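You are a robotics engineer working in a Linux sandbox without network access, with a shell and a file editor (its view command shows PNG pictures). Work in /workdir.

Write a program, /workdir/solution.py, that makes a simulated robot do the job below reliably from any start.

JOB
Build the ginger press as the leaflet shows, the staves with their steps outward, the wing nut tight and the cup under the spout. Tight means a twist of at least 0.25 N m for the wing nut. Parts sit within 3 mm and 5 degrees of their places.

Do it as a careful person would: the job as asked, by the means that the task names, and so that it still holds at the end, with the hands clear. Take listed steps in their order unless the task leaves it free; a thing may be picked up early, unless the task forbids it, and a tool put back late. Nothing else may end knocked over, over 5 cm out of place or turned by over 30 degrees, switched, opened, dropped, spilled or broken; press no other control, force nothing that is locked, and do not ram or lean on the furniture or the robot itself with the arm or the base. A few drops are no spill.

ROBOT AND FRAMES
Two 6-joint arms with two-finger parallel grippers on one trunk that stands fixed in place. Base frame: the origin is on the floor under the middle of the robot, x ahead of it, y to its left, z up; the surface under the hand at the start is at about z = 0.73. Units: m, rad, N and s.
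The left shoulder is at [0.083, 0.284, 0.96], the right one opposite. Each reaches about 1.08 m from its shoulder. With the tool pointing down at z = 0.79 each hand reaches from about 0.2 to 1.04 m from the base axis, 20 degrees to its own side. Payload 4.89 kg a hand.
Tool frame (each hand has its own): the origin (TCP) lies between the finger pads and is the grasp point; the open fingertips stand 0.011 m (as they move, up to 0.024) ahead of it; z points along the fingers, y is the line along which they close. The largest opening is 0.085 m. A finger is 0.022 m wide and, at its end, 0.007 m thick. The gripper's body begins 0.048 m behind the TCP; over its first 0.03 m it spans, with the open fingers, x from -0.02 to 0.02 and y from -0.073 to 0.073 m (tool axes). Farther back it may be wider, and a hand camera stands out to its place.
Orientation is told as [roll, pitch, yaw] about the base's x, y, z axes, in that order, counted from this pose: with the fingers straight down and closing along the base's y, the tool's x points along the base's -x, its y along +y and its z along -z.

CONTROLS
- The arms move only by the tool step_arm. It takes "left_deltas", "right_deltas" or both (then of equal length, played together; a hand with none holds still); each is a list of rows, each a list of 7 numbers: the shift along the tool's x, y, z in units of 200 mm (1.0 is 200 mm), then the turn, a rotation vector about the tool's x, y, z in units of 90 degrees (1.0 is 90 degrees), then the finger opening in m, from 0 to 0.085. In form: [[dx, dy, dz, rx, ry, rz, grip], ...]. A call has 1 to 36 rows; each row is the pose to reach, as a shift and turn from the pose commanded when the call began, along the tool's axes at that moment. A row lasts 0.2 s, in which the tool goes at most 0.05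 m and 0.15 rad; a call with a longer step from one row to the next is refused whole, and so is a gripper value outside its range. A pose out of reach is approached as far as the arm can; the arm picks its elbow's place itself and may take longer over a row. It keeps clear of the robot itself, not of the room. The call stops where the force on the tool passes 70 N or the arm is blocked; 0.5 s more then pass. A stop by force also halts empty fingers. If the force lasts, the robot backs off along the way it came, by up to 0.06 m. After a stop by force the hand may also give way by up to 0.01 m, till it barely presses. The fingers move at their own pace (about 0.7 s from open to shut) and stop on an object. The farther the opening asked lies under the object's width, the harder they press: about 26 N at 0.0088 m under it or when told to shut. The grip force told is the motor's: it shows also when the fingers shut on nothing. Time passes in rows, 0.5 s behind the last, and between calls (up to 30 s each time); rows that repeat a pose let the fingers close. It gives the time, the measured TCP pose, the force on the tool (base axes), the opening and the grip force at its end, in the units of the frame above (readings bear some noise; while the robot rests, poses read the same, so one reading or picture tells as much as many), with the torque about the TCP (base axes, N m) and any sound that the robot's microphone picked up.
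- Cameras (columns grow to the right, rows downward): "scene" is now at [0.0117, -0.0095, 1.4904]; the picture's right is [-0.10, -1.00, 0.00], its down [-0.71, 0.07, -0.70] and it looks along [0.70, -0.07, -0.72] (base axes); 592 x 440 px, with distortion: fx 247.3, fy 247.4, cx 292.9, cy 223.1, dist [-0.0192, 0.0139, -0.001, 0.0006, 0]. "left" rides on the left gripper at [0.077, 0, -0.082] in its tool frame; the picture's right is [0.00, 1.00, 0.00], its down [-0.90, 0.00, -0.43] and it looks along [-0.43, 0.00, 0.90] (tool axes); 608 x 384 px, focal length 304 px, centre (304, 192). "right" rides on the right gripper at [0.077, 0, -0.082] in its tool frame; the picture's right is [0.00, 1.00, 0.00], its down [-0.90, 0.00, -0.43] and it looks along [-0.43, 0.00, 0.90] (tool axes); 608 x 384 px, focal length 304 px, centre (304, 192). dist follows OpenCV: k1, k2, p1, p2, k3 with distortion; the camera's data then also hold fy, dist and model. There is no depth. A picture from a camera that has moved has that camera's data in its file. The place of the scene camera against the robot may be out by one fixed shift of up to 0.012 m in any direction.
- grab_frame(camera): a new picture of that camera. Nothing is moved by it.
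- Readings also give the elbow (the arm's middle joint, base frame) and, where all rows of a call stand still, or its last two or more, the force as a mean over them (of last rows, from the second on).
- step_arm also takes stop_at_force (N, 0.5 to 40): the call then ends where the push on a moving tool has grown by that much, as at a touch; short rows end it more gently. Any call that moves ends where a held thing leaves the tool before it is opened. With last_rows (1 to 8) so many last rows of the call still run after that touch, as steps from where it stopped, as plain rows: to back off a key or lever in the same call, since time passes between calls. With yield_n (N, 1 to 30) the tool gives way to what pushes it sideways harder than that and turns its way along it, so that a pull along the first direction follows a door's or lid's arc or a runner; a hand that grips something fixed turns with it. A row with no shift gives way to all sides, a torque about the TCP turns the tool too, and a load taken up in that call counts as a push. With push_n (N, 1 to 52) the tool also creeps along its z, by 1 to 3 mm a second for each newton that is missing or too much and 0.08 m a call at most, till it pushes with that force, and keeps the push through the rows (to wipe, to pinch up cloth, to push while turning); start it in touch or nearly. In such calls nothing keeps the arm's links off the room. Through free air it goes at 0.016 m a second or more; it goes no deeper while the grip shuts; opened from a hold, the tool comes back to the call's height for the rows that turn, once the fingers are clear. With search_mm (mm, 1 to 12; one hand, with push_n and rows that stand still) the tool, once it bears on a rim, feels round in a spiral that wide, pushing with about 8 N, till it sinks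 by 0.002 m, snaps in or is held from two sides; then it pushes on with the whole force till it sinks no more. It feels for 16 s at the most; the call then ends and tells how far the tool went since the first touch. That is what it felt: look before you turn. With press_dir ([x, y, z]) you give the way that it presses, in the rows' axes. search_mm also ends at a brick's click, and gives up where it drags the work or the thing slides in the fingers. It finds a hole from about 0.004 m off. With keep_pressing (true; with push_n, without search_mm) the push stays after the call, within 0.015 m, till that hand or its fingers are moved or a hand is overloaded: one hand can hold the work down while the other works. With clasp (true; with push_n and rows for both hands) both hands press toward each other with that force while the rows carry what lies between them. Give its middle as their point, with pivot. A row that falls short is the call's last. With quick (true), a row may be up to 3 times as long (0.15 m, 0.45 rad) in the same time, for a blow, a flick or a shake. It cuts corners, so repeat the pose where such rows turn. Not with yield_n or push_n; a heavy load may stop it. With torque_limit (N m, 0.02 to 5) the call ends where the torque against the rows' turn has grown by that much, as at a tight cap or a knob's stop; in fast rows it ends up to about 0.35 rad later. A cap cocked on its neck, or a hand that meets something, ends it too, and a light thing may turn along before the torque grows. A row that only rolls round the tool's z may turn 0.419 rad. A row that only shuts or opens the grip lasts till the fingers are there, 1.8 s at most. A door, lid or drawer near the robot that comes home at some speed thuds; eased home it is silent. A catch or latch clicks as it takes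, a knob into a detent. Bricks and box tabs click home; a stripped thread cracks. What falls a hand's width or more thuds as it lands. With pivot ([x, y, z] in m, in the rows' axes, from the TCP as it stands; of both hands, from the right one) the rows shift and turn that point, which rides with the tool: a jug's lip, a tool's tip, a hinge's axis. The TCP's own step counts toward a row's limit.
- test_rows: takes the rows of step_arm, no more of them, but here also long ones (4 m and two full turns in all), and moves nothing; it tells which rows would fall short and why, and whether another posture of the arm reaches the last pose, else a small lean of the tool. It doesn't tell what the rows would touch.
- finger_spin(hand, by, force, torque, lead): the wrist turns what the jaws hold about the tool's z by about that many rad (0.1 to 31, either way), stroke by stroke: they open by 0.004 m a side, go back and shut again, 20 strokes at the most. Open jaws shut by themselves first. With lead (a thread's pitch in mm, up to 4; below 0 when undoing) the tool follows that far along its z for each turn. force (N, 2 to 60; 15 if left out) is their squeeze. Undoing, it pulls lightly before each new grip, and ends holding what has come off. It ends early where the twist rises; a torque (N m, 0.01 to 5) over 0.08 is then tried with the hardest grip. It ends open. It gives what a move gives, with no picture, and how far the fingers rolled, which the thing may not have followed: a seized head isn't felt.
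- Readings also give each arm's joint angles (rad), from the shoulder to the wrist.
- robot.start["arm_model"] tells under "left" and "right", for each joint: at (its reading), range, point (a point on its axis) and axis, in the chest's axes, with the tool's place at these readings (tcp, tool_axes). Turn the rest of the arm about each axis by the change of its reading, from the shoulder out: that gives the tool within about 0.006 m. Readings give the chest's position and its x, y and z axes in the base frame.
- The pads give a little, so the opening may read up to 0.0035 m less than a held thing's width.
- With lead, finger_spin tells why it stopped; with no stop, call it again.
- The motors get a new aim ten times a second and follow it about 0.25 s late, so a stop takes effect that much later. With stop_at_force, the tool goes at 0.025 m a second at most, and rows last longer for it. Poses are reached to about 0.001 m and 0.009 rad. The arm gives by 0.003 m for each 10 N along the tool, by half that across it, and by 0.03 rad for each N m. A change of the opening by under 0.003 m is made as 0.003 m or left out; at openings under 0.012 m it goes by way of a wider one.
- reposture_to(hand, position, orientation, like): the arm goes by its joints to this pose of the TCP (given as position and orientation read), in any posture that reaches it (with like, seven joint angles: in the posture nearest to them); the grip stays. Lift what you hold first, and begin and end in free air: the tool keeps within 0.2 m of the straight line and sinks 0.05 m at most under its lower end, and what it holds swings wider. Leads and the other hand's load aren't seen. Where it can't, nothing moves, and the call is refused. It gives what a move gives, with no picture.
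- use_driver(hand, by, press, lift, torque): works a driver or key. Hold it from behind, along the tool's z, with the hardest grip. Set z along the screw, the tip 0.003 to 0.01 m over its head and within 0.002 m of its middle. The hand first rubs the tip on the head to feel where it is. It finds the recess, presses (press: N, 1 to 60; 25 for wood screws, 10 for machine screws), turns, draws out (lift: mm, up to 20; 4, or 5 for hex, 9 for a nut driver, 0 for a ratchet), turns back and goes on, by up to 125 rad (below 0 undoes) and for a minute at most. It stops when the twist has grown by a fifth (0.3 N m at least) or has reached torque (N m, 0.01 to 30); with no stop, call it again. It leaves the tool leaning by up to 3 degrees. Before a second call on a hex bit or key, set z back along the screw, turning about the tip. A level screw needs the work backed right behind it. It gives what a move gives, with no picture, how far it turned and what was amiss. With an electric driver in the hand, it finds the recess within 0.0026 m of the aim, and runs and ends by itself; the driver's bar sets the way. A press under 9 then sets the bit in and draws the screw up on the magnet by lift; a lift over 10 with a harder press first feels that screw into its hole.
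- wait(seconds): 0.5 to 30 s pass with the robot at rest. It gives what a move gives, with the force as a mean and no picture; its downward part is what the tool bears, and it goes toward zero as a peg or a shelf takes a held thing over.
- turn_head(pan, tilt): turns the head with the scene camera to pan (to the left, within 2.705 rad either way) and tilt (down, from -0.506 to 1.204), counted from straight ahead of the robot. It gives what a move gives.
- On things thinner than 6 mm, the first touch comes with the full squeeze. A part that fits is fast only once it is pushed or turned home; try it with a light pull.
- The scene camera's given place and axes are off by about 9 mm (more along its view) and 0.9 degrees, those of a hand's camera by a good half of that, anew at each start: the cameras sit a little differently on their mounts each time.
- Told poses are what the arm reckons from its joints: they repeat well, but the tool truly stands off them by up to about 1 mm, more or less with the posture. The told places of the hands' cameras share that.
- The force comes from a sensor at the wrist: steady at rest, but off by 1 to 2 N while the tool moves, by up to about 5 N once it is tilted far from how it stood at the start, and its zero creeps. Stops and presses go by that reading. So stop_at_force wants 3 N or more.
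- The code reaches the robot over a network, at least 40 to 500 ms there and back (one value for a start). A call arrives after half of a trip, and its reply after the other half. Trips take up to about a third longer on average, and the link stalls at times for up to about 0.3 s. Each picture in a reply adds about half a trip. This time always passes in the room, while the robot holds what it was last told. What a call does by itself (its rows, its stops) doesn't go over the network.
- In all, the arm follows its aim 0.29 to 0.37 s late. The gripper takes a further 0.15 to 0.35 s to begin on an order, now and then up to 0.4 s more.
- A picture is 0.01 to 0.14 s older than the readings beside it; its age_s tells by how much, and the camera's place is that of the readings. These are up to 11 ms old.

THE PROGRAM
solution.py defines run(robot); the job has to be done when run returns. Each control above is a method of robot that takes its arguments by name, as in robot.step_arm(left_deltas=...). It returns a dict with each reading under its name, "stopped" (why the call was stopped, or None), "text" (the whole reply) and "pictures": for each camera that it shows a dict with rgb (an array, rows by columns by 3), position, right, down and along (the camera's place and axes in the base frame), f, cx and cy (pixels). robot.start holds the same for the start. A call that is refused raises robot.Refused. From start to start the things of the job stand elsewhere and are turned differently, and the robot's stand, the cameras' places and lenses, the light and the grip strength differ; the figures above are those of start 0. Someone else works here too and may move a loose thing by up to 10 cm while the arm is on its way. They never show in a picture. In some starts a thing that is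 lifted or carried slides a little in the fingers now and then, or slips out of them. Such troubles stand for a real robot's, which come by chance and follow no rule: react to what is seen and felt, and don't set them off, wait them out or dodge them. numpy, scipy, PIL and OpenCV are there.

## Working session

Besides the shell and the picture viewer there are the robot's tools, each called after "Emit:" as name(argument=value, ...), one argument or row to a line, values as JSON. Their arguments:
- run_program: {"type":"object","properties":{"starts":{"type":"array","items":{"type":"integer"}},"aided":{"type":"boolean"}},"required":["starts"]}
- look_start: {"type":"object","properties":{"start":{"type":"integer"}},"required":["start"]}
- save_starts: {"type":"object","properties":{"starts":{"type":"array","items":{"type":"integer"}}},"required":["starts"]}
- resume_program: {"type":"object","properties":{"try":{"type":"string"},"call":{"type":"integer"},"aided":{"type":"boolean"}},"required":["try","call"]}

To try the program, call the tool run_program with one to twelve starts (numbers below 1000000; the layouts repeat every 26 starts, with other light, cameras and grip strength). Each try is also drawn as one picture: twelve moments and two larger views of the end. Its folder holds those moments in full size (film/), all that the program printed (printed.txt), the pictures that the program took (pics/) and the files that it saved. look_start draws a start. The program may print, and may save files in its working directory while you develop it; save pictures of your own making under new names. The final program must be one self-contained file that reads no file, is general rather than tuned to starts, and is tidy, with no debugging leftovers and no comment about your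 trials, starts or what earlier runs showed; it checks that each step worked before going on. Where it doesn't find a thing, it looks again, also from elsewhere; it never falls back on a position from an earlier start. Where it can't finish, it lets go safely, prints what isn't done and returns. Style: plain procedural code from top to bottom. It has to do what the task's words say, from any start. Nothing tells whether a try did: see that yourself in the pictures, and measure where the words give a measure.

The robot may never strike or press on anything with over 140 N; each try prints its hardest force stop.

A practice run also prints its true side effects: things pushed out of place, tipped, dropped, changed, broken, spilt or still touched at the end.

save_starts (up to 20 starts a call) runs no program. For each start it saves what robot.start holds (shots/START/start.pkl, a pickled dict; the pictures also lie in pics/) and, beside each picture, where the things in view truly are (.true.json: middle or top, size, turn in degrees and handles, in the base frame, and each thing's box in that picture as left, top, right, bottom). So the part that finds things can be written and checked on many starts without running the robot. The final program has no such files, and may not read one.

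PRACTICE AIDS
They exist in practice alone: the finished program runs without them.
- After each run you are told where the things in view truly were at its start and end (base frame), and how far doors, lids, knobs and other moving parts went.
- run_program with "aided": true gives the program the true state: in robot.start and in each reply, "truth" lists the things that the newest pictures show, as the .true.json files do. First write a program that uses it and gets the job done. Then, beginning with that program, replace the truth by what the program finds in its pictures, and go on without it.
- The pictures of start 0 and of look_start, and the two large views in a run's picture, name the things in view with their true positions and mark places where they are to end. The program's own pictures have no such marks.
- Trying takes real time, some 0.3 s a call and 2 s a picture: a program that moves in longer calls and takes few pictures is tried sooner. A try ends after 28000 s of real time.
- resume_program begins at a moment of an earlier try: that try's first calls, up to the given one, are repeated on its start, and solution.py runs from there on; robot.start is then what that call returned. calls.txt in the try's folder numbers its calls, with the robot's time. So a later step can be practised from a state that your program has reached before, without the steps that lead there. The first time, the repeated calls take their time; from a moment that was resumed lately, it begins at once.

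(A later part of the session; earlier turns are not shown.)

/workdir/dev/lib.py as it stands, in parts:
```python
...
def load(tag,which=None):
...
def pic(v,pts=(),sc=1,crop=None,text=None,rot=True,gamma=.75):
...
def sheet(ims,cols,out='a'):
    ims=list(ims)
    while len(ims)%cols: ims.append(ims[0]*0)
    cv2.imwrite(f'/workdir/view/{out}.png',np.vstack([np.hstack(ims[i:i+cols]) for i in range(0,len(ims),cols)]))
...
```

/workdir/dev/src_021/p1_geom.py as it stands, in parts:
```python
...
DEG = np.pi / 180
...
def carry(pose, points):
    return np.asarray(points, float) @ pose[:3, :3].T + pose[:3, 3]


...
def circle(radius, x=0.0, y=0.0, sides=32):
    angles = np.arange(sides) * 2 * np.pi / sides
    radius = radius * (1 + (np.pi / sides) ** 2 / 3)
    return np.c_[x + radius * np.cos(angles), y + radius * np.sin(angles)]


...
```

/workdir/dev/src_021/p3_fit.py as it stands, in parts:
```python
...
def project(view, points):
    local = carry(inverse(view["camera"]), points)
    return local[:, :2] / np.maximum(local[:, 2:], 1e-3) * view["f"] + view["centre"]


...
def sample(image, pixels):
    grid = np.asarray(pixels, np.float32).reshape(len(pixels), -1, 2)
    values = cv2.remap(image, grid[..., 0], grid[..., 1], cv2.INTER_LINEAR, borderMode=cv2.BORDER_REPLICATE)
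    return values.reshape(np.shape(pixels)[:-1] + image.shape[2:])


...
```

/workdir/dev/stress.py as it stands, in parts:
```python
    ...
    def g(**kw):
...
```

Emit:
run_program(
  starts=[26,33,27,28,29,32,36,46],
  aided=true,
)

```text
start 26: the program ran to its end; ended at 1792 s after 842 calls; force stops 0; side effects: none; picture: runs/024_start26/film.png
truly, at the start (base frame, m): stave middle [0.644, 0.311, 0.774], turned -6.0 degrees; stave middle [0.64, 0.27, 0.774], turned -6.0 degrees; stave middle [0.635, 0.228, 0.774], turned -6.0 degrees; stave middle [0.63, 0.186, 0.774], turned -6.0 degrees; stave middle [0.625, 0.144, 0.774], turned -6.0 degrees; stave middle [0.699, 0.305, 0.774], turned -6.0 degrees; stave middle [0.694, 0.263, 0.774], turned -6.0 degrees; stave middle [0.69, 0.222, 0.774], turned -6.0 degrees; stave middle [0.685, 0.18, 0.774], turned -6.0 degrees; stave middle [0.68, 0.138, 0.774], turned -6.0 degrees; wide hoop middle [0.825, 0.285, 0.737], turned 8.0 degrees; narrow hoop middle [0.978, 0.487, 0.737], turned 113.0 degrees; puck of grated ginger middle [0.636, -0.03, 0.74], turned 22.0 degrees; puck of grated ginger middle [0.907, -0.352, 0.74], turned 172.0 degrees; pressing plate middle [0.874, -0.195, 0.744], turned 38.0 degrees; pressing block middle [0.986, -0.136, 0.738], turned 57.0 degrees
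truly, at the end (base frame, m): stave middle [0.792, 0.045, 0.835], turned 180.0 degrees; stave middle [0.799, 0.067, 0.835], turned 144.0 degrees; stave middle [0.818, 0.009, 0.835], turned -108.0 degrees; stave middle [0.842, 0.009, 0.835], turned -72.0 degrees; stave middle [0.799, 0.023, 0.835], turned -144.0 degrees; wide hoop middle [0.83, 0.045, 0.817], turned 180.0 degrees; narrow hoop middle [0.83, 0.045, 0.862], turned 1.0 degrees; puck of grated ginger middle [0.831, 0.046, 0.82], turned 34.0 degrees; puck of grated ginger middle [0.83, 0.044, 0.84], turned -155.0 degrees; pressing plate middle [0.831, 0.045, 0.864], turned 51.0 degrees; pressing block middle [0.83, 0.045, 0.886], turned 90.0 degrees; thrust ring middle [0.83, 0.045, 0.9], turned -105.0 degrees; juice cup middle [0.83, -0.054, 0.76], turned 52.0 degrees; wing nut middle [0.83, 0.045, 0.921], turned -37.0 degrees; stave holder middle [0.662, 0.225, 0.74], turned -96.0 degrees
Trying again: the stave slipped out of the left hand
Trying again: the stave has slid too far in the hand
Trying again: the washer slipped out of the left hand
Trying again: there was no room to take the wing nut
Trying again: there was no room to take the wing nut
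Trying again: there was no room to take the wing nut
Trying again: the cup slipped out of the right hand
The press is built.

start 33: the program ran to its end; ended at 2149 s after 870 calls; force stops 0; side effects: none; picture: runs/024_start33/film.png
truly, at the start (base frame, m): stave middle [0.673, 0.438, 0.774], turned 0.0 degrees; stave middle [0.674, 0.396, 0.774], turned 0.0 degrees; stave middle [0.674, 0.354, 0.774], turned 0.0 degrees; stave middle [0.674, 0.312, 0.774], turned 0.0 degrees; stave middle [0.675, 0.27, 0.774], turned 0.0 degrees; stave middle [0.728, 0.438, 0.774], turned 0.0 degrees; stave middle [0.729, 0.396, 0.774], turned 0.0 degrees; stave middle [0.729, 0.354, 0.774], turned 0.0 degrees; stave middle [0.729, 0.312, 0.774], turned 0.0 degrees; stave middle [0.73, 0.27, 0.774], turned 0.0 degrees; wide hoop middle [0.881, 0.289, 0.737], turned -36.0 degrees; narrow hoop middle [0.93, 0.465, 0.737], turned 165.0 degrees; puck of grated ginger middle [0.771, -0.158, 0.74], turned 15.0 degrees; puck of grated ginger middle [0.866, -0.223, 0.74], turned 162.0 degrees; pressing plate middle [0.872, -0.116, 0.744], turned -40.0 degrees; pressing block middle [0.652, -0.229, 0.738], turned -82.0 degrees
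truly, at the end (base frame, m): stave middle [0.792, 0.095, 0.835], turned 180.0 degrees; stave middle [0.799, 0.117, 0.835], turned 144.0 degrees; stave middle [0.818, 0.059, 0.835], turned -108.0 degrees; stave middle [0.842, 0.059, 0.835], turned -73.0 degrees; stave middle [0.799, 0.073, 0.835], turned -144.0 degrees; wide hoop middle [0.831, 0.096, 0.817], turned 0.0 degrees; narrow hoop middle [0.83, 0.096, 0.862], turned 180.0 degrees; puck of grated ginger middle [0.829, 0.096, 0.82], turned 24.0 degrees; puck of grated ginger middle [0.83, 0.095, 0.84], turned -179.0 degrees; pressing plate middle [0.83, 0.096, 0.864], turned -15.0 degrees; pressing block middle [0.831, 0.095, 0.886], turned -91.0 degrees; thrust ring middle [0.83, 0.095, 0.9], turned -86.0 degrees; juice cup middle [0.828, -0.006, 0.76], turned -12.0 degrees; wing nut middle [0.83, 0.095, 0.921], turned 154.0 degrees; stave holder middle [0.701, 0.354, 0.74], turned -90.0 degrees
Trying again: the stave slipped out of the left hand
Trying again: the narrow hoop slipped out of the left hand
Trying again: the block slipped out of the left hand
Trying again: what was seen from afar is another thing
Trying again: the washer slipped out of the right hand
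Trying again: there was no room to take the wing nut
Trying again: there was no room to take the wing nut
Trying again: the wing nut slipped out of the right hand
Trying again: the cup slipped out of the right hand
The press is built.

start 27: the program ran to its end; ended at 994 s after 447 calls; force stops 0; side effects: none; picture: runs/024_start27/film.png
truly, at the start (base frame, m): stave middle [0.763, 0.237, 0.774], turned -14.0 degrees; stave middle [0.753, 0.196, 0.774], turned -14.0 degrees; stave middle [0.743, 0.155, 0.774], turned -14.0 degrees; stave middle [0.733, 0.114, 0.774], turned -14.0 degrees; stave middle [0.722, 0.074, 0.774], turned -14.0 degrees; stave middle [0.816, 0.223, 0.774], turned -14.0 degrees; stave middle [0.806, 0.182, 0.774], turned -14.0 degrees; stave middle [0.796, 0.142, 0.774], turned -14.0 degrees; stave middle [0.786, 0.101, 0.774], turned -14.0 degrees; stave middle [0.776, 0.06, 0.774], turned -14.0 degrees; wide hoop middle [0.994, -0.231, 0.737], turned 165.0 degrees; narrow hoop middle [1.018, 0.316, 0.737], turned 173.0 degrees; puck of grated ginger middle [0.7, -0.189, 0.74], turned 43.0 degrees; puck of grated ginger middle [0.925, -0.536, 0.74], turned 15.0 degrees; pressing plate middle [0.731, -0.459, 0.744], turned -173.0 degrees; pressing block middle [0.812, -0.342, 0.738], turned -80.0 degrees
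truly, at the end (base frame, m): stave middle [0.849, -0.033, 0.835], turned 144.0 degrees; stave middle [0.849, -0.077, 0.835], turned -145.0 degrees; stave middle [0.868, -0.091, 0.835], turned -108.0 degrees; stave middle [0.892, -0.018, 0.835], turned 72.0 degrees; stave middle [0.911, -0.033, 0.835], turned 36.0 degrees; stave middle [0.842, -0.055, 0.835], turned 178.0 degrees; stave middle [0.869, -0.019, 0.835], turned 108.0 degrees; stave middle [0.911, -0.077, 0.835], turned -36.0 degrees; wide hoop middle [0.881, -0.056, 0.817], turned -176.0 degrees; narrow hoop middle [1.018, 0.316, 0.737], turned 173.0 degrees; puck of grated ginger middle [0.88, -0.055, 0.84], turned 44.0 degrees; pressing plate middle [0.731, -0.459, 0.744], turned -173.0 degrees; pressing block middle [0.812, -0.342, 0.738], turned -80.0 degrees; thrust ring middle [0.789, -0.272, 0.736], turned 114.0 degrees; juice cup middle [0.918, -0.358, 0.752], turned 37.0 degrees; wing nut middle [0.753, -0.041, 0.742], turned -82.0 degrees
Trying again: the wide hoop slipped out of the right hand
Not finished: not found: wide hoop
Not in place: wide hoop, narrow hoop, plate, block, washer, wing nut, cup
The wing nut isn't tight.

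start 28: the program ran to its end; ended at 1470 s after 481 calls; force stops 0; side effects: none; picture: runs/024_start28/film.png
truly, at the start (base frame, m): stave middle [0.694, 0.313, 0.774], turned 6.0 degrees; stave middle [0.698, 0.271, 0.774], turned 6.0 degrees; stave middle [0.703, 0.229, 0.774], turned 6.0 degrees; stave middle [0.707, 0.188, 0.774], turned 6.0 degrees; stave middle [0.712, 0.146, 0.774], turned 6.0 degrees; stave middle [0.749, 0.319, 0.774], turned 6.0 degrees; stave middle [0.753, 0.277, 0.774], turned 6.0 degrees; stave middle [0.758, 0.235, 0.774], turned 6.0 degrees; stave middle [0.762, 0.194, 0.774], turned 6.0 degrees; stave middle [0.767, 0.152, 0.774], turned 6.0 degrees; wide hoop middle [0.882, 0.107, 0.737], turned -96.0 degrees; narrow hoop middle [0.93, 0.273, 0.737], turned -112.0 degrees; puck of grated ginger middle [1.049, -0.329, 0.74], turned 56.0 degrees; puck of grated ginger middle [0.758, -0.33, 0.74], turned -18.0 degrees; pressing plate middle [0.719, -0.426, 0.744], turned -98.0 degrees; pressing block middle [0.902, -0.451, 0.738], turned -76.0 degrees
truly, at the end (base frame, m): stave middle [0.799, -0.033, 0.835], turned 145.0 degrees; stave middle [0.794, -0.055, 0.835], turned -179.0 degrees; stave middle [0.819, -0.089, 0.835], turned -108.0 degrees; stave middle [0.818, -0.019, 0.835], turned 107.0 degrees; stave middle [0.801, -0.075, 0.835], turned -144.0 degrees; stave middle [0.84, -0.021, 0.835], turned 72.0 degrees; wide hoop middle [0.834, -0.047, 0.852], turned 175.0 degrees; narrow hoop middle [0.93, 0.273, 0.737], turned -112.0 degrees; pressing plate middle [0.719, -0.426, 0.744], turned -98.0 degrees; pressing block middle [0.902, -0.451, 0.738], turned -76.0 degrees; thrust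 ring middle [0.709, -0.172, 0.736], turned -167.0 degrees; juice cup middle [0.891, -0.341, 0.752], turned -62.0 degrees; wing nut middle [0.982, -0.189, 0.742], turned -130.0 degrees; stave holder middle [0.73, 0.232, 0.74], turned -84.0 degrees
Trying again: the stave slipped out of the right hand
Trying again: the stave slipped out of the left hand
Trying again: the wide hoop isn't where it was
Trying again: the wide hoop slipped out of the left hand
Not finished: not found: wide hoop
Not in place: wide hoop, narrow hoop, plate, block, washer, wing nut, cup
The wing nut isn't tight.

start 29: the program ran to its end; ended at 2078 s after 673 calls; force stops 0; side effects: none; picture: runs/024_start29/film.png
truly, at the start (base frame, m): stave middle [0.727, 0.357, 0.774], turned 14.0 degrees; stave middle [0.737, 0.316, 0.774], turned 14.0 degrees; stave middle [0.747, 0.276, 0.774], turned 14.0 degrees; stave middle [0.757, 0.235, 0.774], turned 14.0 degrees; stave middle [0.767, 0.194, 0.774], turned 14.0 degrees; stave middle [0.78, 0.37, 0.774], turned 14.0 degrees; stave middle [0.79, 0.33, 0.774], turned 14.0 degrees; stave middle [0.8, 0.289, 0.774], turned 14.0 degrees; stave middle [0.81, 0.248, 0.774], turned 14.0 degrees; stave middle [0.82, 0.207, 0.774], turned 14.0 degrees; wide hoop middle [0.722, 0.002, 0.737], turned 17.0 degrees; narrow hoop middle [0.972, 0.369, 0.737], turned -7.0 degrees; puck of grated ginger middle [0.929, -0.397, 0.74], turned 70.0 degrees; puck of grated ginger middle [0.919, -0.201, 0.74], turned 136.0 degrees; pressing plate middle [1.012, -0.038, 0.744], turned -76.0 degrees; pressing block middle [0.813, -0.456, 0.738], turned -65.0 degrees
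truly, at the end (base frame, m): stave middle [0.868, 0.031, 0.835], turned 108.0 degrees; stave middle [0.863, -0.11, 0.746], turned 169.0 degrees; stave middle [0.892, 0.031, 0.835], turned 72.0 degrees; stave middle [0.911, 0.017, 0.835], turned 36.0 degrees; stave middle [0.892, -0.04, 0.835], turned -72.0 degrees; stave middle [0.849, 0.017, 0.835], turned 144.0 degrees; stave middle [0.849, -0.027, 0.835], turned -144.0 degrees; stave middle [0.868, -0.041, 0.835], turned -108.0 degrees; stave middle [0.911, -0.027, 0.835], turned -37.0 degrees; stave middle [0.918, -0.005, 0.835], turned 0.0 degrees; wide hoop middle [0.722, 0.002, 0.737], turned 17.0 degrees; narrow hoop middle [0.972, 0.369, 0.737], turned -7.0 degrees; puck of grated ginger middle [0.88, -0.005, 0.84], turned 107.0 degrees; puck of grated ginger middle [0.88, -0.004, 0.82], turned 150.0 degrees; pressing plate middle [1.012, -0.038, 0.744], turned -76.0 degrees; pressing block middle [0.813, -0.456, 0.738], turned -65.0 degrees
Trying again: the puck slipped out of the right hand
Trying again: the stave slipped out of the left hand
Trying again: there was no room to take the stave
Trying again: there was no room to take the stave
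Trying again: there was no room to take the stave
Trying again: there was no room to take the stave
Trying again: there was no room to take the stave
Trying again: there was no room to take the stave
Trying again: there was no room to take the stave
Trying again: there was no room to take the stave
Trying again: there was no room to take the stave
Trying again: there was no room to take the stave
Trying again: there was no room to take the stave
Trying again: there was no room to take the stave
Trying again: there was no room to take the stave
Trying again: there was no room to take the stave
Trying again: there was no room to take the stave
Trying again: there was no room to take the stave
Trying again: there was no room to take the stave
Trying again: there was no room to take the stave
Trying again: there was no room to take the stave
Trying again: there was no room to take the stave
Trying again: there was no room to take the stave
Trying again: there was no room to take the stave
Trying again: there was no room to take the stave
Trying again: there was no room to take the stave
Trying again: there was no room to take the stave
Trying again: there was no room to take the stave
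Not finished: too many tries at one step
Not in place: stave, wide hoop, narrow hoop, plate, block, washer, wing nut, cup
The wing nut isn't tight.

start 32: the program ran to its end; ended at 1892 s after 964 calls; force stops 0; side effects: none; picture: runs/024_start32/film.png
truly, at the start (base frame, m): stave middle [0.681, 0.221, 0.774], turned -2.0 degrees; stave middle [0.679, 0.179, 0.774], turned -2.0 degrees; stave middle [0.677, 0.137, 0.774], turned -2.0 degrees; stave middle [0.676, 0.095, 0.774], turned -2.0 degrees; stave middle [0.674, 0.053, 0.774], turned -2.0 degrees; stave middle [0.736, 0.219, 0.774], turned -2.0 degrees; stave middle [0.734, 0.177, 0.774], turned -2.0 degrees; stave middle [0.732, 0.135, 0.774], turned -2.0 degrees; stave middle [0.731, 0.093, 0.774], turned -2.0 degrees; stave middle [0.729, 0.051, 0.774], turned -2.0 degrees; wide hoop middle [0.918, 0.158, 0.737], turned -162.0 degrees; narrow hoop middle [0.969, 0.336, 0.737], turned -151.0 degrees; puck of grated ginger middle [1.002, -0.251, 0.74], turned -48.0 degrees; puck of grated ginger middle [0.706, -0.029, 0.74], turned 126.0 degrees; pressing plate middle [0.883, -0.371, 0.744], turned 179.0 degrees; pressing block middle [0.788, -0.23, 0.738], turned -159.0 degrees
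truly, at the end (base frame, m): stave middle [0.849, -0.033, 0.835], turned 144.0 degrees; stave middle [0.849, -0.077, 0.835], turned -144.0 degrees; stave middle [0.868, -0.091, 0.835], turned -108.0 degrees; stave middle [0.892, -0.091, 0.835], turned -72.0 degrees; stave middle [0.868, -0.019, 0.835], turned 107.0 degrees; stave middle [0.842, -0.055, 0.835], turned 180.0 degrees; wide hoop middle [0.879, -0.057, 0.817], turned 180.0 degrees; narrow hoop middle [0.879, -0.056, 0.862], turned 179.0 degrees; puck of grated ginger middle [0.88, -0.053, 0.82], turned -35.0 degrees; pressing plate middle [0.881, -0.055, 0.864], turned -129.0 degrees; pressing block middle [0.879, -0.055, 0.886], turned -90.0 degrees; thrust ring middle [0.881, -0.055, 0.9], turned -111.0 degrees; juice cup middle [0.88, -0.155, 0.76], turned -61.0 degrees; wing nut middle [0.88, -0.055, 0.921], turned -163.0 degrees
Trying again: the stave slipped out of the left hand
Trying again: the stave slipped out of the right hand
Trying again: the stave slipped out of the left hand
Trying again: the wide hoop slipped out of the left hand
Trying again: the plate slipped out of the right hand
Trying again: the block slipped out of the right hand
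Trying again: the cup slipped out of the right hand
The press is built.

start 36: the program ran to its end; ended at 1864 s after 763 calls; force stops 0; side effects: none; picture: runs/024_start36/film.png
truly, at the start (base frame, m): stave middle [0.68, 0.344, 0.774], turned -4.0 degrees; stave middle [0.677, 0.302, 0.774], turned -4.0 degrees; stave middle [0.674, 0.26, 0.774], turned -4.0 degrees; stave middle [0.671, 0.218, 0.774], turned -4.0 degrees; stave middle [0.668, 0.176, 0.774], turned -4.0 degrees; stave middle [0.735, 0.34, 0.774], turned -4.0 degrees; stave middle [0.732, 0.298, 0.774], turned -4.0 degrees; stave middle [0.729, 0.256, 0.774], turned -4.0 degrees; stave middle [0.726, 0.214, 0.774], turned -4.0 degrees; stave middle [0.723, 0.172, 0.774], turned -4.0 degrees; wide hoop middle [0.687, 0.054, 0.737], turned 175.0 degrees; narrow hoop middle [0.926, 0.196, 0.737], turned -62.0 degrees; puck of grated ginger middle [1.025, -0.245, 0.74], turned 105.0 degrees; puck of grated ginger middle [0.64, -0.177, 0.74], turned -6.0 degrees; pressing plate middle [0.972, -0.136, 0.744], turned -24.0 degrees; pressing block middle [0.753, -0.24, 0.738], turned 116.0 degrees
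truly, at the end (base frame, m): stave middle [0.799, 0.018, 0.835], turned 144.0 degrees; stave middle [0.792, -0.005, 0.835], turned -180.0 degrees; stave middle [0.799, -0.027, 0.835], turned -144.0 degrees; stave middle [0.842, 0.031, 0.835], turned 72.0 degrees; stave middle [0.818, 0.031, 0.835], turned 108.0 degrees; stave middle [0.818, -0.041, 0.835], turned -108.0 degrees; wide hoop middle [0.83, -0.004, 0.817], turned 180.0 degrees; narrow hoop middle [0.831, -0.005, 0.862], turned -180.0 degrees; pressing plate middle [0.83, -0.005, 0.864], turned -56.0 degrees; pressing block middle [0.83, -0.005, 0.886], turned -90.0 degrees; thrust ring middle [0.861, -0.072, 0.744], turned -110.0 degrees; juice cup middle [0.659, -0.431, 0.752], turned 65.0 degrees; wing nut middle [1.026, -0.325, 0.742], turned -152.0 degrees; stave holder middle [0.702, 0.258, 0.74], turned -94.0 degrees
Trying again: the stave slipped out of the left hand
Trying again: the stave slipped out of the right hand
Trying again: the stave has shifted
Trying again: the stave has slid too far in the hand
Trying again: the stave slipped out of the left hand
Trying again: the wide hoop has slid too far in the hand
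Trying again: the wide hoop slipped out of the right hand
Trying again: the plate slipped out of the right hand
Trying again: the block slipped out of the right hand
Trying again: the block slipped out of the right hand
Trying again: the washer slipped out of the right hand
Trying again: what was seen from afar is another thing
Not finished: not found: washer
Not in place: washer, wing nut, cup
The wing nut isn't tight.

start 46: the program ran to its end; ended at 2095 s after 887 calls; force stops 0; side effects: none; picture: runs/024_start46/film.png
truly, at the start (base frame, m): stave middle [0.74, 0.3, 0.774], turned -4.0 degrees; stave middle [0.737, 0.258, 0.774], turned -4.0 degrees; stave middle [0.735, 0.216, 0.774], turned -4.0 degrees; stave middle [0.732, 0.174, 0.774], turned -4.0 degrees; stave middle [0.729, 0.132, 0.774], turned -4.0 degrees; stave middle [0.795, 0.296, 0.774], turned -4.0 degrees; stave middle [0.792, 0.254, 0.774], turned -4.0 degrees; stave middle [0.789, 0.213, 0.774], turned -4.0 degrees; stave middle [0.787, 0.171, 0.774], turned -4.0 degrees; stave middle [0.784, 0.129, 0.774], turned -4.0 degrees; wide hoop middle [1.045, 0.127, 0.737], turned 135.0 degrees; narrow hoop middle [0.931, 0.38, 0.737], turned -122.0 degrees; puck of grated ginger middle [0.854, -0.244, 0.74], turned 103.0 degrees; puck of grated ginger middle [0.767, -0.125, 0.74], turned 72.0 degrees; pressing plate middle [0.806, -0.39, 0.744], turned 87.0 degrees; pressing block middle [0.725, -0.308, 0.738], turned 53.0 degrees
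truly, at the end (base frame, m): stave middle [0.899, 0.017, 0.835], turned 144.0 degrees; stave middle [0.892, -0.005, 0.835], turned -180.0 degrees; stave middle [0.919, -0.041, 0.835], turned -109.0 degrees; stave middle [0.9, -0.027, 0.835], turned -144.0 degrees; stave middle [0.942, -0.041, 0.835], turned -72.0 degrees; wide hoop middle [0.93, -0.005, 0.817], turned -179.0 degrees; narrow hoop middle [0.93, -0.005, 0.862], turned 180.0 degrees; puck of grated ginger middle [0.931, -0.005, 0.82], turned 107.0 degrees; puck of grated ginger middle [0.931, -0.004, 0.84], turned 63.0 degrees; pressing plate middle [0.93, -0.005, 0.864], turned 88.0 degrees; pressing block middle [0.929, -0.005, 0.886], turned 88.0 degrees; thrust ring middle [0.93, -0.004, 0.9], turned 105.0 degrees; juice cup middle [0.931, -0.104, 0.76], turned 107.0 degrees; wing nut middle [0.93, -0.005, 0.921], turned -165.0 degrees; stave holder middle [0.762, 0.214, 0.74], turned -94.0 degrees
Trying again: the puck isn't where it was
Trying again: the stave slipped out of the left hand
Trying again: the wide hoop slipped out of the left hand
Trying again: the plate slipped out of the right hand
Trying again: the cup slipped out of the right hand
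The press is built.
```

```bash
cd /workdir
for t in 26 33; do echo == $t; grep -A14 "drag" runs/024_start$t/out.txt | grep "drag\|touch\|search_round\|^wing\|#" | cut -c1-150; done; for t in 27 28 36; do echo == $t; tac runs/024_start$t/out.txt | sed '/INJECT/q' | tac | grep -v "anchor" | cut -c1-130 | awk '/^    v/{printf "%s ",$1; next} {print}' | head -24; done
```

```text
== 26
  drag ('left', [0.963, 0.007, 0.779], [-0.5, 0.0, -0.87], [0.0, 0.065])
   # 517 step_arm STOP stopped in row 10 (left hand): the force on the tool changed by as much as was asked; the  
  touch 3.0 [0.3, -0.1, 1.5]
  search_round wing nut loose 0.76 ([0.9617, 0.0127, 0.7429], [-0.01, 0.79, -0.61], 155)
  drag ('right', [0.958, 0.007, 0.787], [-0.5, 0.0, -0.87], [-0.0, -0.045])
   # 538 step_arm STOP stopped in row 10 (right hand): the force on the tool changed by as much as was asked; the 
  touch 3.8 [-1.4, 0.4, 1.5]
  search_round wing nut loose 0.75 ([0.9624, 0.0126, 0.743], [0.01, -0.78, -0.62], -25)
  search_round wing nut loose 0.75 ([0.962, 0.013, 0.7431], [0.01, -0.79, -0.61], -25)
  drag ('right', [0.959, 0.007, 0.787], [-0.5, 0.0, -0.87], [-0.0, -0.045])
  touch 4.1 [-1.1, 1.3, -5.1]
  search_round wing nut loose 0.83 ([0.9565, 0.0009, 0.7428], [-0.0, 1.0, 0.0], 155)
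wing nut t=1272 call 576 ('table', [0.725, -0.173, 0.742]) r c=7.80 w=57.4 at [0, 3, 16] lean 60/60 up1 sp 54/127 roll -140/-35 op 68.4 drop 0.0 rel 7
== 33
  drag ('right', [0.919, 0.055, 0.778], [-0.71, 0.0, -0.71], [0.023, -0.087])
   # 502 step_arm STOP stopped in row 9 (right hand): the force on the tool changed by as much as was asked; the  
  touch 2.3 [0.0, -0.7, 2.2]
  search_round wing nut loose 0.81 ([0.9303, 0.0608, 0.742], [-0.3, 0.95, -0.01], -49)
  drag ('left', [0.938, 0.057, 0.78], [-0.26, 0.0, -0.97], [0.018, 0.018])
   # 522 step_arm STOP stopped in row 11 (left hand): the force on the tool changed by as much as was asked; the  
  touch 5.5 [0.6, 0.8, 0.1]
  search_round wing nut loose 0.8 ([0.9469, 0.0782, 0.742], [-0.29, 0.96, -0.0], -49)
wing nut t=1428 call 532 ('table', [0.751, -0.113, 0.742]) l c=4.44 w=22.0 at [5, 3, 11] lean 13/30 up0 sp 19/166 roll -37/-31 op 40.0 drop 0.0 rel 40
== 27
INJECT wide hoop [0.8807, -0.1223, 0.9604]
SETBACK the wide hoop slipped out of the right hand
v85 v86 v87     identify wide hoop 0 0.0
  search_round wide hoop lost 0.0 False
v88     identify wide hoop 0 0.0
  search_round wide hoop lost 0.0 False
v89     identify wide hoop 0 0.0
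  search_round wide hoop lost 0.0 False
v90     identify wide hoop 0 0.0
  search_round wide hoop lost 0.0 False
v115 v116 v117     identify wide hoop 0 0.0
  search_round wide hoop lost 0.0 False
v118     identify wide hoop 0 0.0
  search_round wide hoop lost 0.0 False
v119     identify wide hoop 0 0.0
  search_round wide hoop lost 0.0 False
v120     identify wide hoop 0 0.0
  search_round wide hoop lost 0.0 False
v121 v122 v123     identify wide hoop 0 0.0
  search_round wide hoop lost 0.0 False
v124     identify wide hoop 0 0.0
  search_round wide hoop lost 0.0 False
v125     identify wide hoop 0 0.0
  search_round wide hoop lost 0.0 False
== 28
INJECT wide hoop [0.8299, 0.0138, 0.9507]
SETBACK the wide hoop slipped out of the left hand
v102 v103 v104     identify wide hoop 10 0.35
    identify wide hoop 16 0.37
    identify wide hoop 16 0.38
  search_round wide hoop lost 0.38 ([0.8303, -0.056, 0.8169], [0.01, -0.0, 1.0], 87)
v105     identify wide hoop 10 0.37
    identify wide hoop 16 0.38
    identify wide hoop 16 0.38
  search_round wide hoop lost 0.38 ([0.8302, -0.0557, 0.8169], [0.02, -0.0, 1.0], 87)
v106     identify wide hoop 10 0.36
    identify wide hoop 16 0.36
    identify wide hoop 16 0.36
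  search_round wide hoop lost 0.36 ([0.8303, -0.0557, 0.8168], [0.02, -0.0, 1.0], 87)
v107     identify wide hoop 10 0.35
  search_round wide hoop lost 0.35 ([0.8303, -0.056, 0.8167], [0.02, -0.0, 1.0], 87)
v132 v133 v134     identify wide hoop 10 0.41
    identify wide hoop 16 0.41
    identify wide hoop 16 0.42
  search_round wide hoop lost 0.42 ([0.8302, -0.0566, 0.817], [-0.0, -0.01, 1.0], -159)
v135     identify wide hoop 10 0.42
    identify wide hoop 16 0.42
    identify wide hoop 16 0.42
  search_round wide hoop lost 0.42 ([0.8303, -0.0566, 0.817], [-0.01, -0.0, 1.0], -162)
== 36
INJECT washer [0.8724, -0.0795, 0.9762]
SETBACK the washer slipped out of the right hand
v153 v154 v155     identify washer 0 0.0
  search_round washer lost 0.0 False
v156     identify washer 0 0.0
  search_round washer lost 0.0 False
v157     identify washer 0 0.0
  search_round washer lost 0.0 False
v158     identify washer 0 0.0
  search_round washer lost 0.0 False
v183 v184 v185     identify washer 0 0.0
  search_round washer lost 0.0 False
v186     identify washer 0 0.0
  search_round washer lost 0.0 False
v187     identify washer 0 0.0
  search_round washer lost 0.0 False
v188     identify washer 0 0.0
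  search_round washer lost 0.0 False
v189 v190 v191     identify washer 0 0.0
  search_round washer lost 0.0 False
v192     identify washer 0 0.0
  search_round washer lost 0.0 False
v193     identify washer 0 0.0
  search_round washer lost 0.0 False
```

```bash
cd /workdir; cat > dev/g.py <<'E'
# g.py TAG:n,n TAG:n,n ... : plain views side by side
exec(open('/workdir/dev/lib.py').read())
ims=[]
for a in sys.argv[1:]:
    t,ns=a.split(':'); ims+=[pic(v,text=f"{t[-7:]} {v['n']} {v['hand'][0]}") for v in load(t,[int(x) for x in ns.split(',')])]
sheet(ims,3)
E
grep -B8 -m1 "drag" runs/024_start29/out.txt | cut -c1-150; grep "drag" runs/024_start29/out.txt | sort | uniq -c | head; python3 dev/g.py 024_start27:85,86,88 024_start28:102,103,105 024_start36:153,154,156
```

```text
  in hand 2 0.88 0.88 [0.4, 0.6, -0.8] [-0.1, -0.2, 0.1] foot [-1.0, 0.0, 0.5] w 6.5
  entry [0.0, 0.0, 0.0] off [0.6, 0.3, 7.0] False [-0.5, -2.0, 1.6]
  down 1.0 False [-0.3, -2.2, 1.9]
    v87 l call 337
    anchor left [0.5, -0.4, 0.1] 153
    v88 r call 338
    anchor right [-0.1, 0.2, -0.0] 153
  seated 2 [0.83, 0.83, 0.67] [0.2, -0.0, -1.0] [0.6, -0.0, -0.6]
  drag ('right', [0.841, -0.089, 0.786], [-0.5, 0.0, -0.87], [-0.078, -0.045])
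      1   drag ('right', [0.841, -0.089, 0.786], [-0.5, 0.0, -0.87], [-0.078, -0.045])
     25   drag None
```

View /workdir/view/a.png

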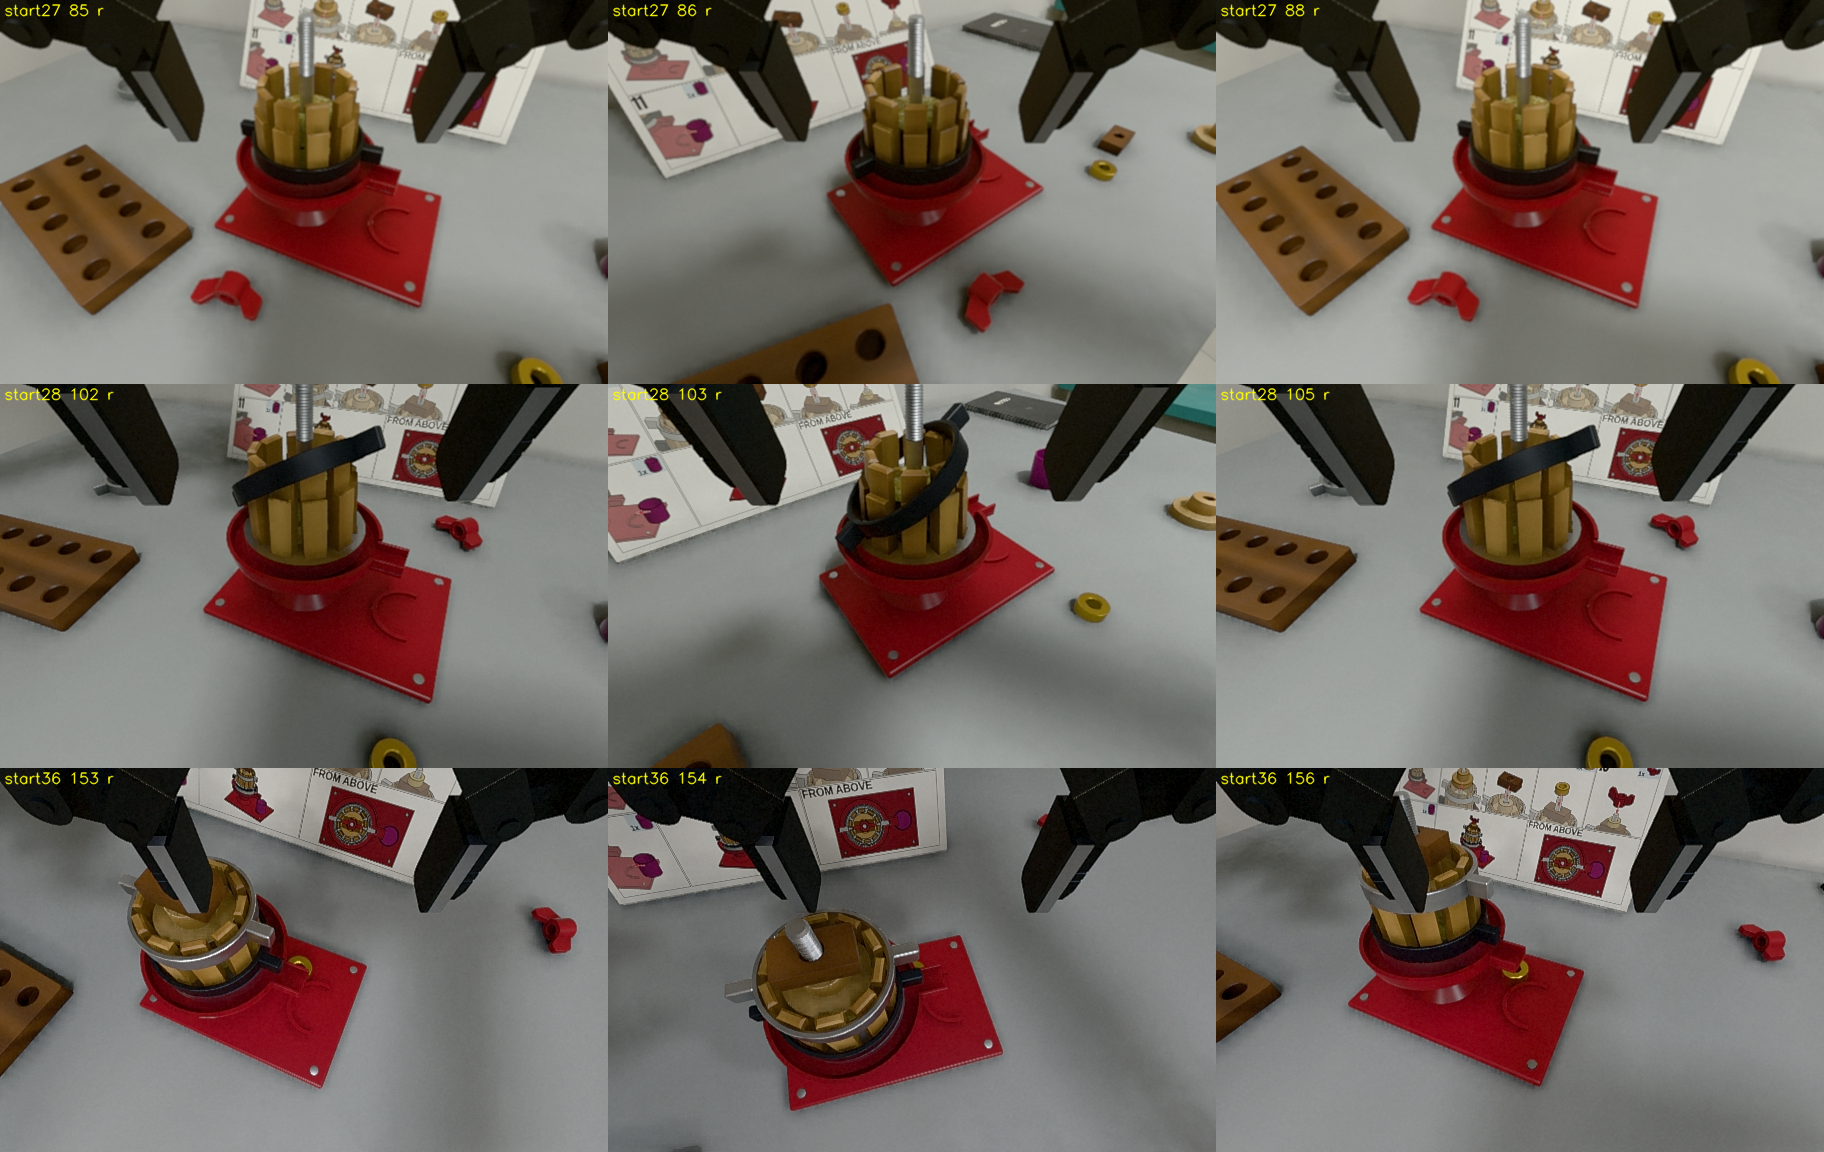

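```bash
cd /workdir; grep -B200 -m1 "drag None" runs/024_start29/out.txt | grep -A14 "drag (" | grep -v anchor | cut -c1-150;  grep "search_round stave" runs/024_start29/out.txt | head -3;  grep -B1 -A8 "touch" runs/024_start26/out.txt | grep "^    v" | tr '\n' ' '; python3 dev/g.py 024_start29:89,90,91,92,93,94
```

```text
  drag ('right', [0.841, -0.089, 0.786], [-0.5, 0.0, -0.87], [-0.078, -0.045])
   # 345 step_arm STOP stopped in row 13 (right hand): the force on the tool changed by as much as was asked; the 
  touch 3.3 [-0.8, -0.6, -3.4]
SETBACK there was no room to take the stave
    v89 r call 349
    v90 r call 351
    v91 r call 353
    identify stave 1 0.86
  search_round stave loose 0.86 ([0.8613, -0.1112, 0.7482], [-0.99, -0.11, -0.11], 169)
    v92 r call 356
    v93 r call 358
    v94 r call 360
    identify stave 2 0.83
  search_round stave loose 0.83 ([0.8629, -0.1096, 0.7453], [-0.99, -0.1, -0.11], 167)
  drag None
  search_round stave loose 0.82 ([0.8701, -0.0981, 0.7495], [0.0, -1.0, -0.07], -121)
  search_round stave loose 0.85 ([0.8704, -0.0972, 0.749], [0.0, -1.0, -0.08], -121)
  search_round stave loose 0.86 ([0.8613, -0.1112, 0.7482], [-0.99, -0.11, -0.11], 169)
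    v131 l call 521     v132 l call 524     v133 l call 526     v134 l call 530     v135 r call 542     v136 r call 544     v137 r call 546     v138 l call 548     v139 l call 550     v141 l call 566     v142 l call 568     v143 l call 570     v144 l call 573     v145 l call 576 
```

View /workdir/view/a.png

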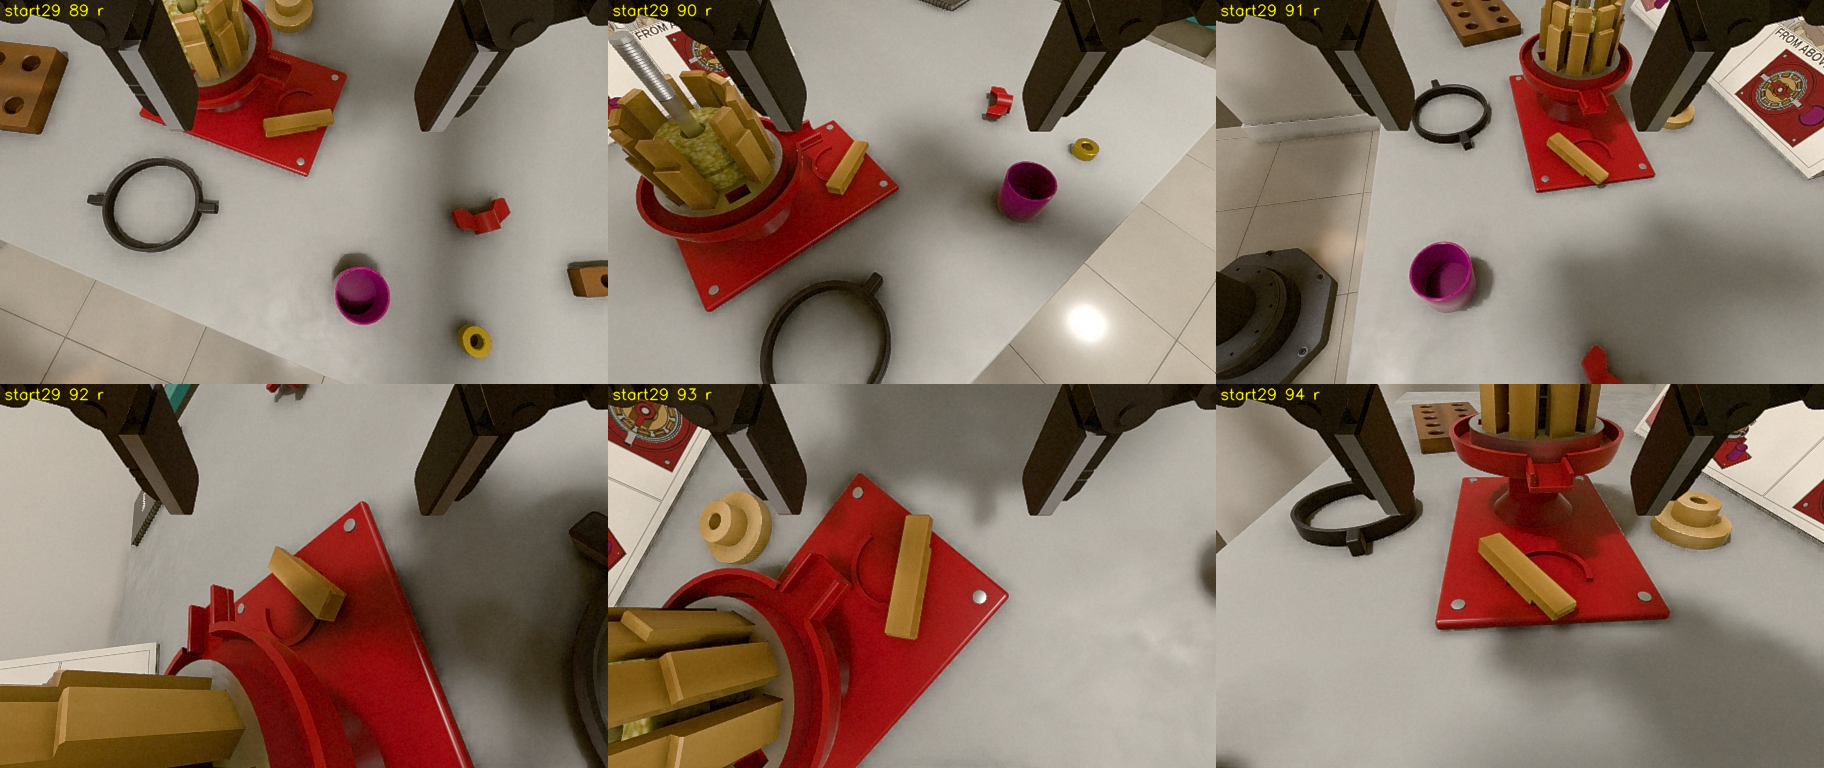

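```bash
cd /workdir; cat > dev/t43.py <<'E'
exec(open('/workdir/dev/lib.py').read())
ims=[]
for t,n in (('024_start29',93),('024_start29',94),('024_start27',85),('024_start36',156)):
    v=load(t,[n])[0]; P=v['press']; g=np.mgrid[-.05:.05:.00025,-.15:-.05:.00025,-.068:-.0679:1][...,0]; pts=carry(P,g.reshape(3,-1).T)
    im=sample(v['rgb'],project(v,pts).reshape(400,400,2)); im=np.ascontiguousarray((255*(im[...,::-1]/255)**.6).astype(np.uint8))
    for a in range(-30,211,15):
        c=(np.array([.0273*np.cos(a*DEG),.0273*np.sin(a*DEG)-.0993])-(-.05,-.15))/.00025; cv2.circle(im,(int(c[1]),int(c[0])),2,(0,255,0) if a%90 else (255,255,0),-1)
    ims.append(im)
sheet(ims,4)
E
python3 dev/t43.py; cat src/p3_fit.py
```

```text
# ---------------------------------------------------------------- fitting models to pictures

def camera_of(picture):
    camera = frame(picture["position"])
    camera[:3, :3] = Rotation.from_matrix(np.c_[picture["right"], picture["down"], picture["along"]]).as_matrix()
    return camera


def project(view, points):
    local = carry(inverse(view["camera"]), points)
    return local[:, :2] / np.maximum(local[:, 2:], 1e-3) * view["f"] + view["centre"]


def rays_through(view, pixels):
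    pixels = np.atleast_2d(pixels)
    return np.c_[(pixels - view["centre"]) / view["f"], np.ones(len(pixels))] @ view["camera"][:3, :3].T


def on_level(view, pixels, z):
    """Where the pixels' rays meet the height z."""
    eye, rays = view["camera"][:3, 3], rays_through(view, pixels)
    return eye + rays * ((z - eye[2]) / np.minimum(rays[:, 2], -1e-3))[:, None]


def sample(image, pixels):
    grid = np.asarray(pixels, np.float32).reshape(len(pixels), -1, 2)
    values = cv2.remap(image, grid[..., 0], grid[..., 1], cv2.INTER_LINEAR, borderMode=cv2.BORDER_REPLICATE)
    return values.reshape(np.shape(pixels)[:-1] + image.shape[2:])


def in_sight(view, points, blockers):
    """Which of the points lie in the picture with nothing in front of them."""
    eye, pixels = view["camera"][:3, 3], project(view, points)
    height, width = view["rgb"].shape[:2]
    inside = np.all((pixels > 5) & (pixels < [width - 6, height - 6]), axis=1)
    inside &= (points - eye) @ view["camera"][:3, 2] > 0.03
    return inside & (first_hit(view["hands"], eye, points - eye, 0.001) > 0.98) & (
        first_hit(blockers, eye, points - eye, 0.0005) > 0.985)


def picture_normals(view, points, tangents):
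    along = unit(project(view, points + 1e-4 * tangents) - project(view, points))
    return np.c_[-along[:, 1], along[:, 0]]


def find_edges(image, pixels, normals, reach, falling=False):
    """The offset along each normal of the best edge within reach pixels, and a weight from 0 to 1 for its contrast."""
    offsets = np.arange(-round(2 * reach) - 3, round(2 * reach) + 4) / 2
    lines = pixels[:, None] + offsets[None, :, None] * normals[:, None]
    across = np.c_[-normals[:, 1], normals[:, 0]][:, None]
    profile = sum(sample(image, lines + k * across) for k in (-1, 0, 1)).reshape(len(pixels), len(offsets), -1) / 3
    change, offsets = (profile[:, 2:] - profile[:, :-2]) / (profile.mean(1, keepdims=True) + 0.08), offsets[1:-1]
    slope = np.maximum(-change[..., 0], 0) if falling else np.sqrt((change ** 2).mean(2))
    best = 1 + np.argmax(slope[:, 1:-1] * np.exp(-0.5 * (offsets[1:-1] / reach) ** 2), axis=1)
    before, peak, after = (slope[np.arange(len(pixels)), best + k] for k in (-1, 0, 1))
    true_peak = (peak >= before) & (peak >= after)
    fine = 0.25 * (before - after) / np.minimum(before - 2 * peak + after, -1e-6)
    return offsets[best] + fine * true_peak, np.clip(peak / 0.1 - 0.5, 0, 1) * true_peak


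def solve(misfit, weights, spread, start, scale):
    """Robust least squares: the parameters that make misfit small, with a prior of the given spread round zero."""
    x = np.array(start, float)
    errors = misfit(x)
    slopes = np.array([(misfit(x + 1e-6 * axis) - errors) / 1e-6 for axis in np.eye(len(x))]).T
    prior = np.diag((2 * scale / np.asarray(spread, float)) ** 2)
    for _ in range(6):
        errors = misfit(x)
        weighted = slopes.T * (weights / (1 + (errors / scale) ** 2))
        x = x - np.linalg.solve(weighted @ slopes + prior, weighted @ errors + prior @ x)
    return x


def colour_mask(view, colour):
    """How much each pixel has this colour, from 0 to 1, with the greys of the picture taken as neutral."""
    if "hue" not in view:
        rgb = cv2.GaussianBlur(view["rgb"], (0, 0), 0.8)
        dull = (np.ptp(rgb, axis=2) < 0.3 * rgb.max(2)) & (rgb.max(2) > 0.5 * np.percentile(rgb, 80))
        rgb = rgb / np.median(rgb[dull] if dull.any() else rgb.reshape(-1, 3), 0)
        warm, yellow = rgb[..., 0] - rgb[..., 1], rgb[..., 1] - rgb[..., 2]
        view.update(hue=np.arctan2(yellow, warm) / DEG, saturation=np.hypot(warm, yellow) / (rgb.mean(2) + 0.25))
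    hue, tolerance, least = colour
    return np.float32(np.clip((tolerance - np.abs(wrap(view["hue"] - hue, 360))) / 6 + 0.5, 0, 1)
                      * np.clip(2 * view["saturation"] / least - 1.2, 0, 1))


def visible_edges(view, item, blockers):
    """The thing's edge points in plain sight: their rows, pixels, normals in the picture and which lie on its outline.

    On the outline the normal points away from the thing.
    """
    edges, pose, eye = item["model"]["edges"], item["pose"], view["camera"][:3, 3]
    towards = unit(carry(inverse(pose), eye) - edges[:, :3])
    first, second = dot(edges[:, 6:9], towards), dot(edges[:, 9:12], towards)
    rows = np.flatnonzero((first * second < 0) | ((np.minimum(first, second) > 0.12) & (edges[:, 12] > 0)))
    points = carry(pose, edges[rows, :3])
    seen = (first_hit([item], eye, points - eye, -0.0002) > 0.999) & in_sight(view, points, blockers)
    rows, points = rows[seen], points[seen]
    pixels, normals = project(view, points), picture_normals(view, points, edges[rows, 3:6] @ pose[:3, :3].T)
    behind, ahead = (np.isfinite(first_hit([item], eye, rays_through(view, pixels + way * normals))) for way in (-1.5, 1.5))
    normals[ahead & ~behind] *= -1
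    return rows, pixels, normals, ahead != behind


def match_edges(view, item, reach, blockers, mask=None):
    """Pairs the thing's edge points with edges in the picture: the points, their targets, normals and weights.

    With a mask of the thing's colour only its outline is paired, with the mask's border.
    """
    rows, pixels, normals, outline = visible_edges(view, item, blockers)
    if mask is not None:
        rows, pixels, normals, outline = rows[outline], pixels[outline], normals[outline], outline[outline]
    if not len(rows):
        return np.zeros((0, 3)), pixels, normals, np.zeros(0)
    offsets, weights = find_edges(view["light"] if mask is None else mask, pixels, normals, reach, mask is not None)
    return item["model"]["edges"][rows, :3], pixels + offsets[:, None] * normals, normals, weights * np.where(outline, 1, 0.6)


def fit_pose(views, item, blockers, spread, colour=None, axes=None, reaches=(7, 4, 2.5, 1.5)):
    """Fits the thing's pose to the pictures. Gives the thing at that pose and the share of its edges that were found.

    spread tells how far it may plausibly be shifted and turned, in the given axes (by default upright, at its middle).
    """
    axes = frame(middle_of(item)) if axes is None else axes
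    inside = inverse(axes) @ item["pose"]
    masks = [colour and colour_mask(view, colour) for view in views]
    nearness = [max(1.0, 0.22 / norm(middle_of(item) - view["camera"][:3, 3])) for view in views]

    def posed(x):
        return dict(item, pose=axes @ frame(x[:3], x[3:]) @ inside)

    def misfit(x):
        pose = posed(x)["pose"]
        return np.concatenate([dot(project(view, carry(pose, points)) - targets, normals) / near
                               for view, near, (points, targets, normals, _) in zip(views, nearness, matches)])

    x, share = np.zeros(6), 0.0
    for reach in reaches:
        matches = [match_edges(view, posed(x), reach * near, blockers, mask if reach > 3 else None)
                   for view, near, mask in zip(views, nearness, masks)]
        weights = np.concatenate([match[3] for match in matches])
        if len(weights) < 12:
            return item, 0.0
        x = solve(misfit, weights, spread, x, max(0.4, reach / 4))
        share = np.mean(np.minimum(weights / 0.6, 1) * (np.abs(misfit(x)) < 0.7))
    return posed(x), float(share)


def window(view, item, blockers, mask):
    """Rays round the thing's place, the mask's values there, and how far each ray gets before something else hides it."""
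    eye, middle = view["camera"][:3, 3], middle_of(item)
    size = 1.3 * item["model"]["radius"] * view["f"] / max((middle - eye) @ view["camera"][:3, 2], 0.04)
    pixels = project(view, middle[None]) + size * np.mgrid[-1:1:36j, -1:1:36j].reshape(2, -1).T
    rays = rays_through(view, pixels)
    hidden = np.minimum(first_hit(view["hands"], eye, rays, 0.002), first_hit(blockers, eye, rays, 0.002))
    hidden[np.any((pixels < 0) | (pixels > np.array(mask.shape[::-1]) - 1), axis=1)] = 0
    return rays, sample(mask, pixels), hidden


def overlap(view, item, rays, values, hidden):
    """How well the thing's outline and the coloured patch agree, from 0 to 1, and the share of the thing in sight."""
    depth = first_hit([item], view["camera"][:3, 3], rays)
    seen = depth < hidden + 0.003
    stray = values[np.isinf(depth) & np.isinf(hidden)].sum()
    return values[seen].sum() / (seen.sum() + stray + 1), seen.sum() / (np.isfinite(depth).sum() + 1)


def evidence(views, item, blockers, colour):
    """The overlap over several pictures, each counted by how much of the thing it shows."""
    scores = np.array([overlap(view, item, *window(view, item, blockers, colour_mask(view, colour))) for view in views])
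    return float(scores[:, 0] @ scores[:, 1] ** 2 / ((scores[:, 1] ** 2).sum() + 0.05))
```

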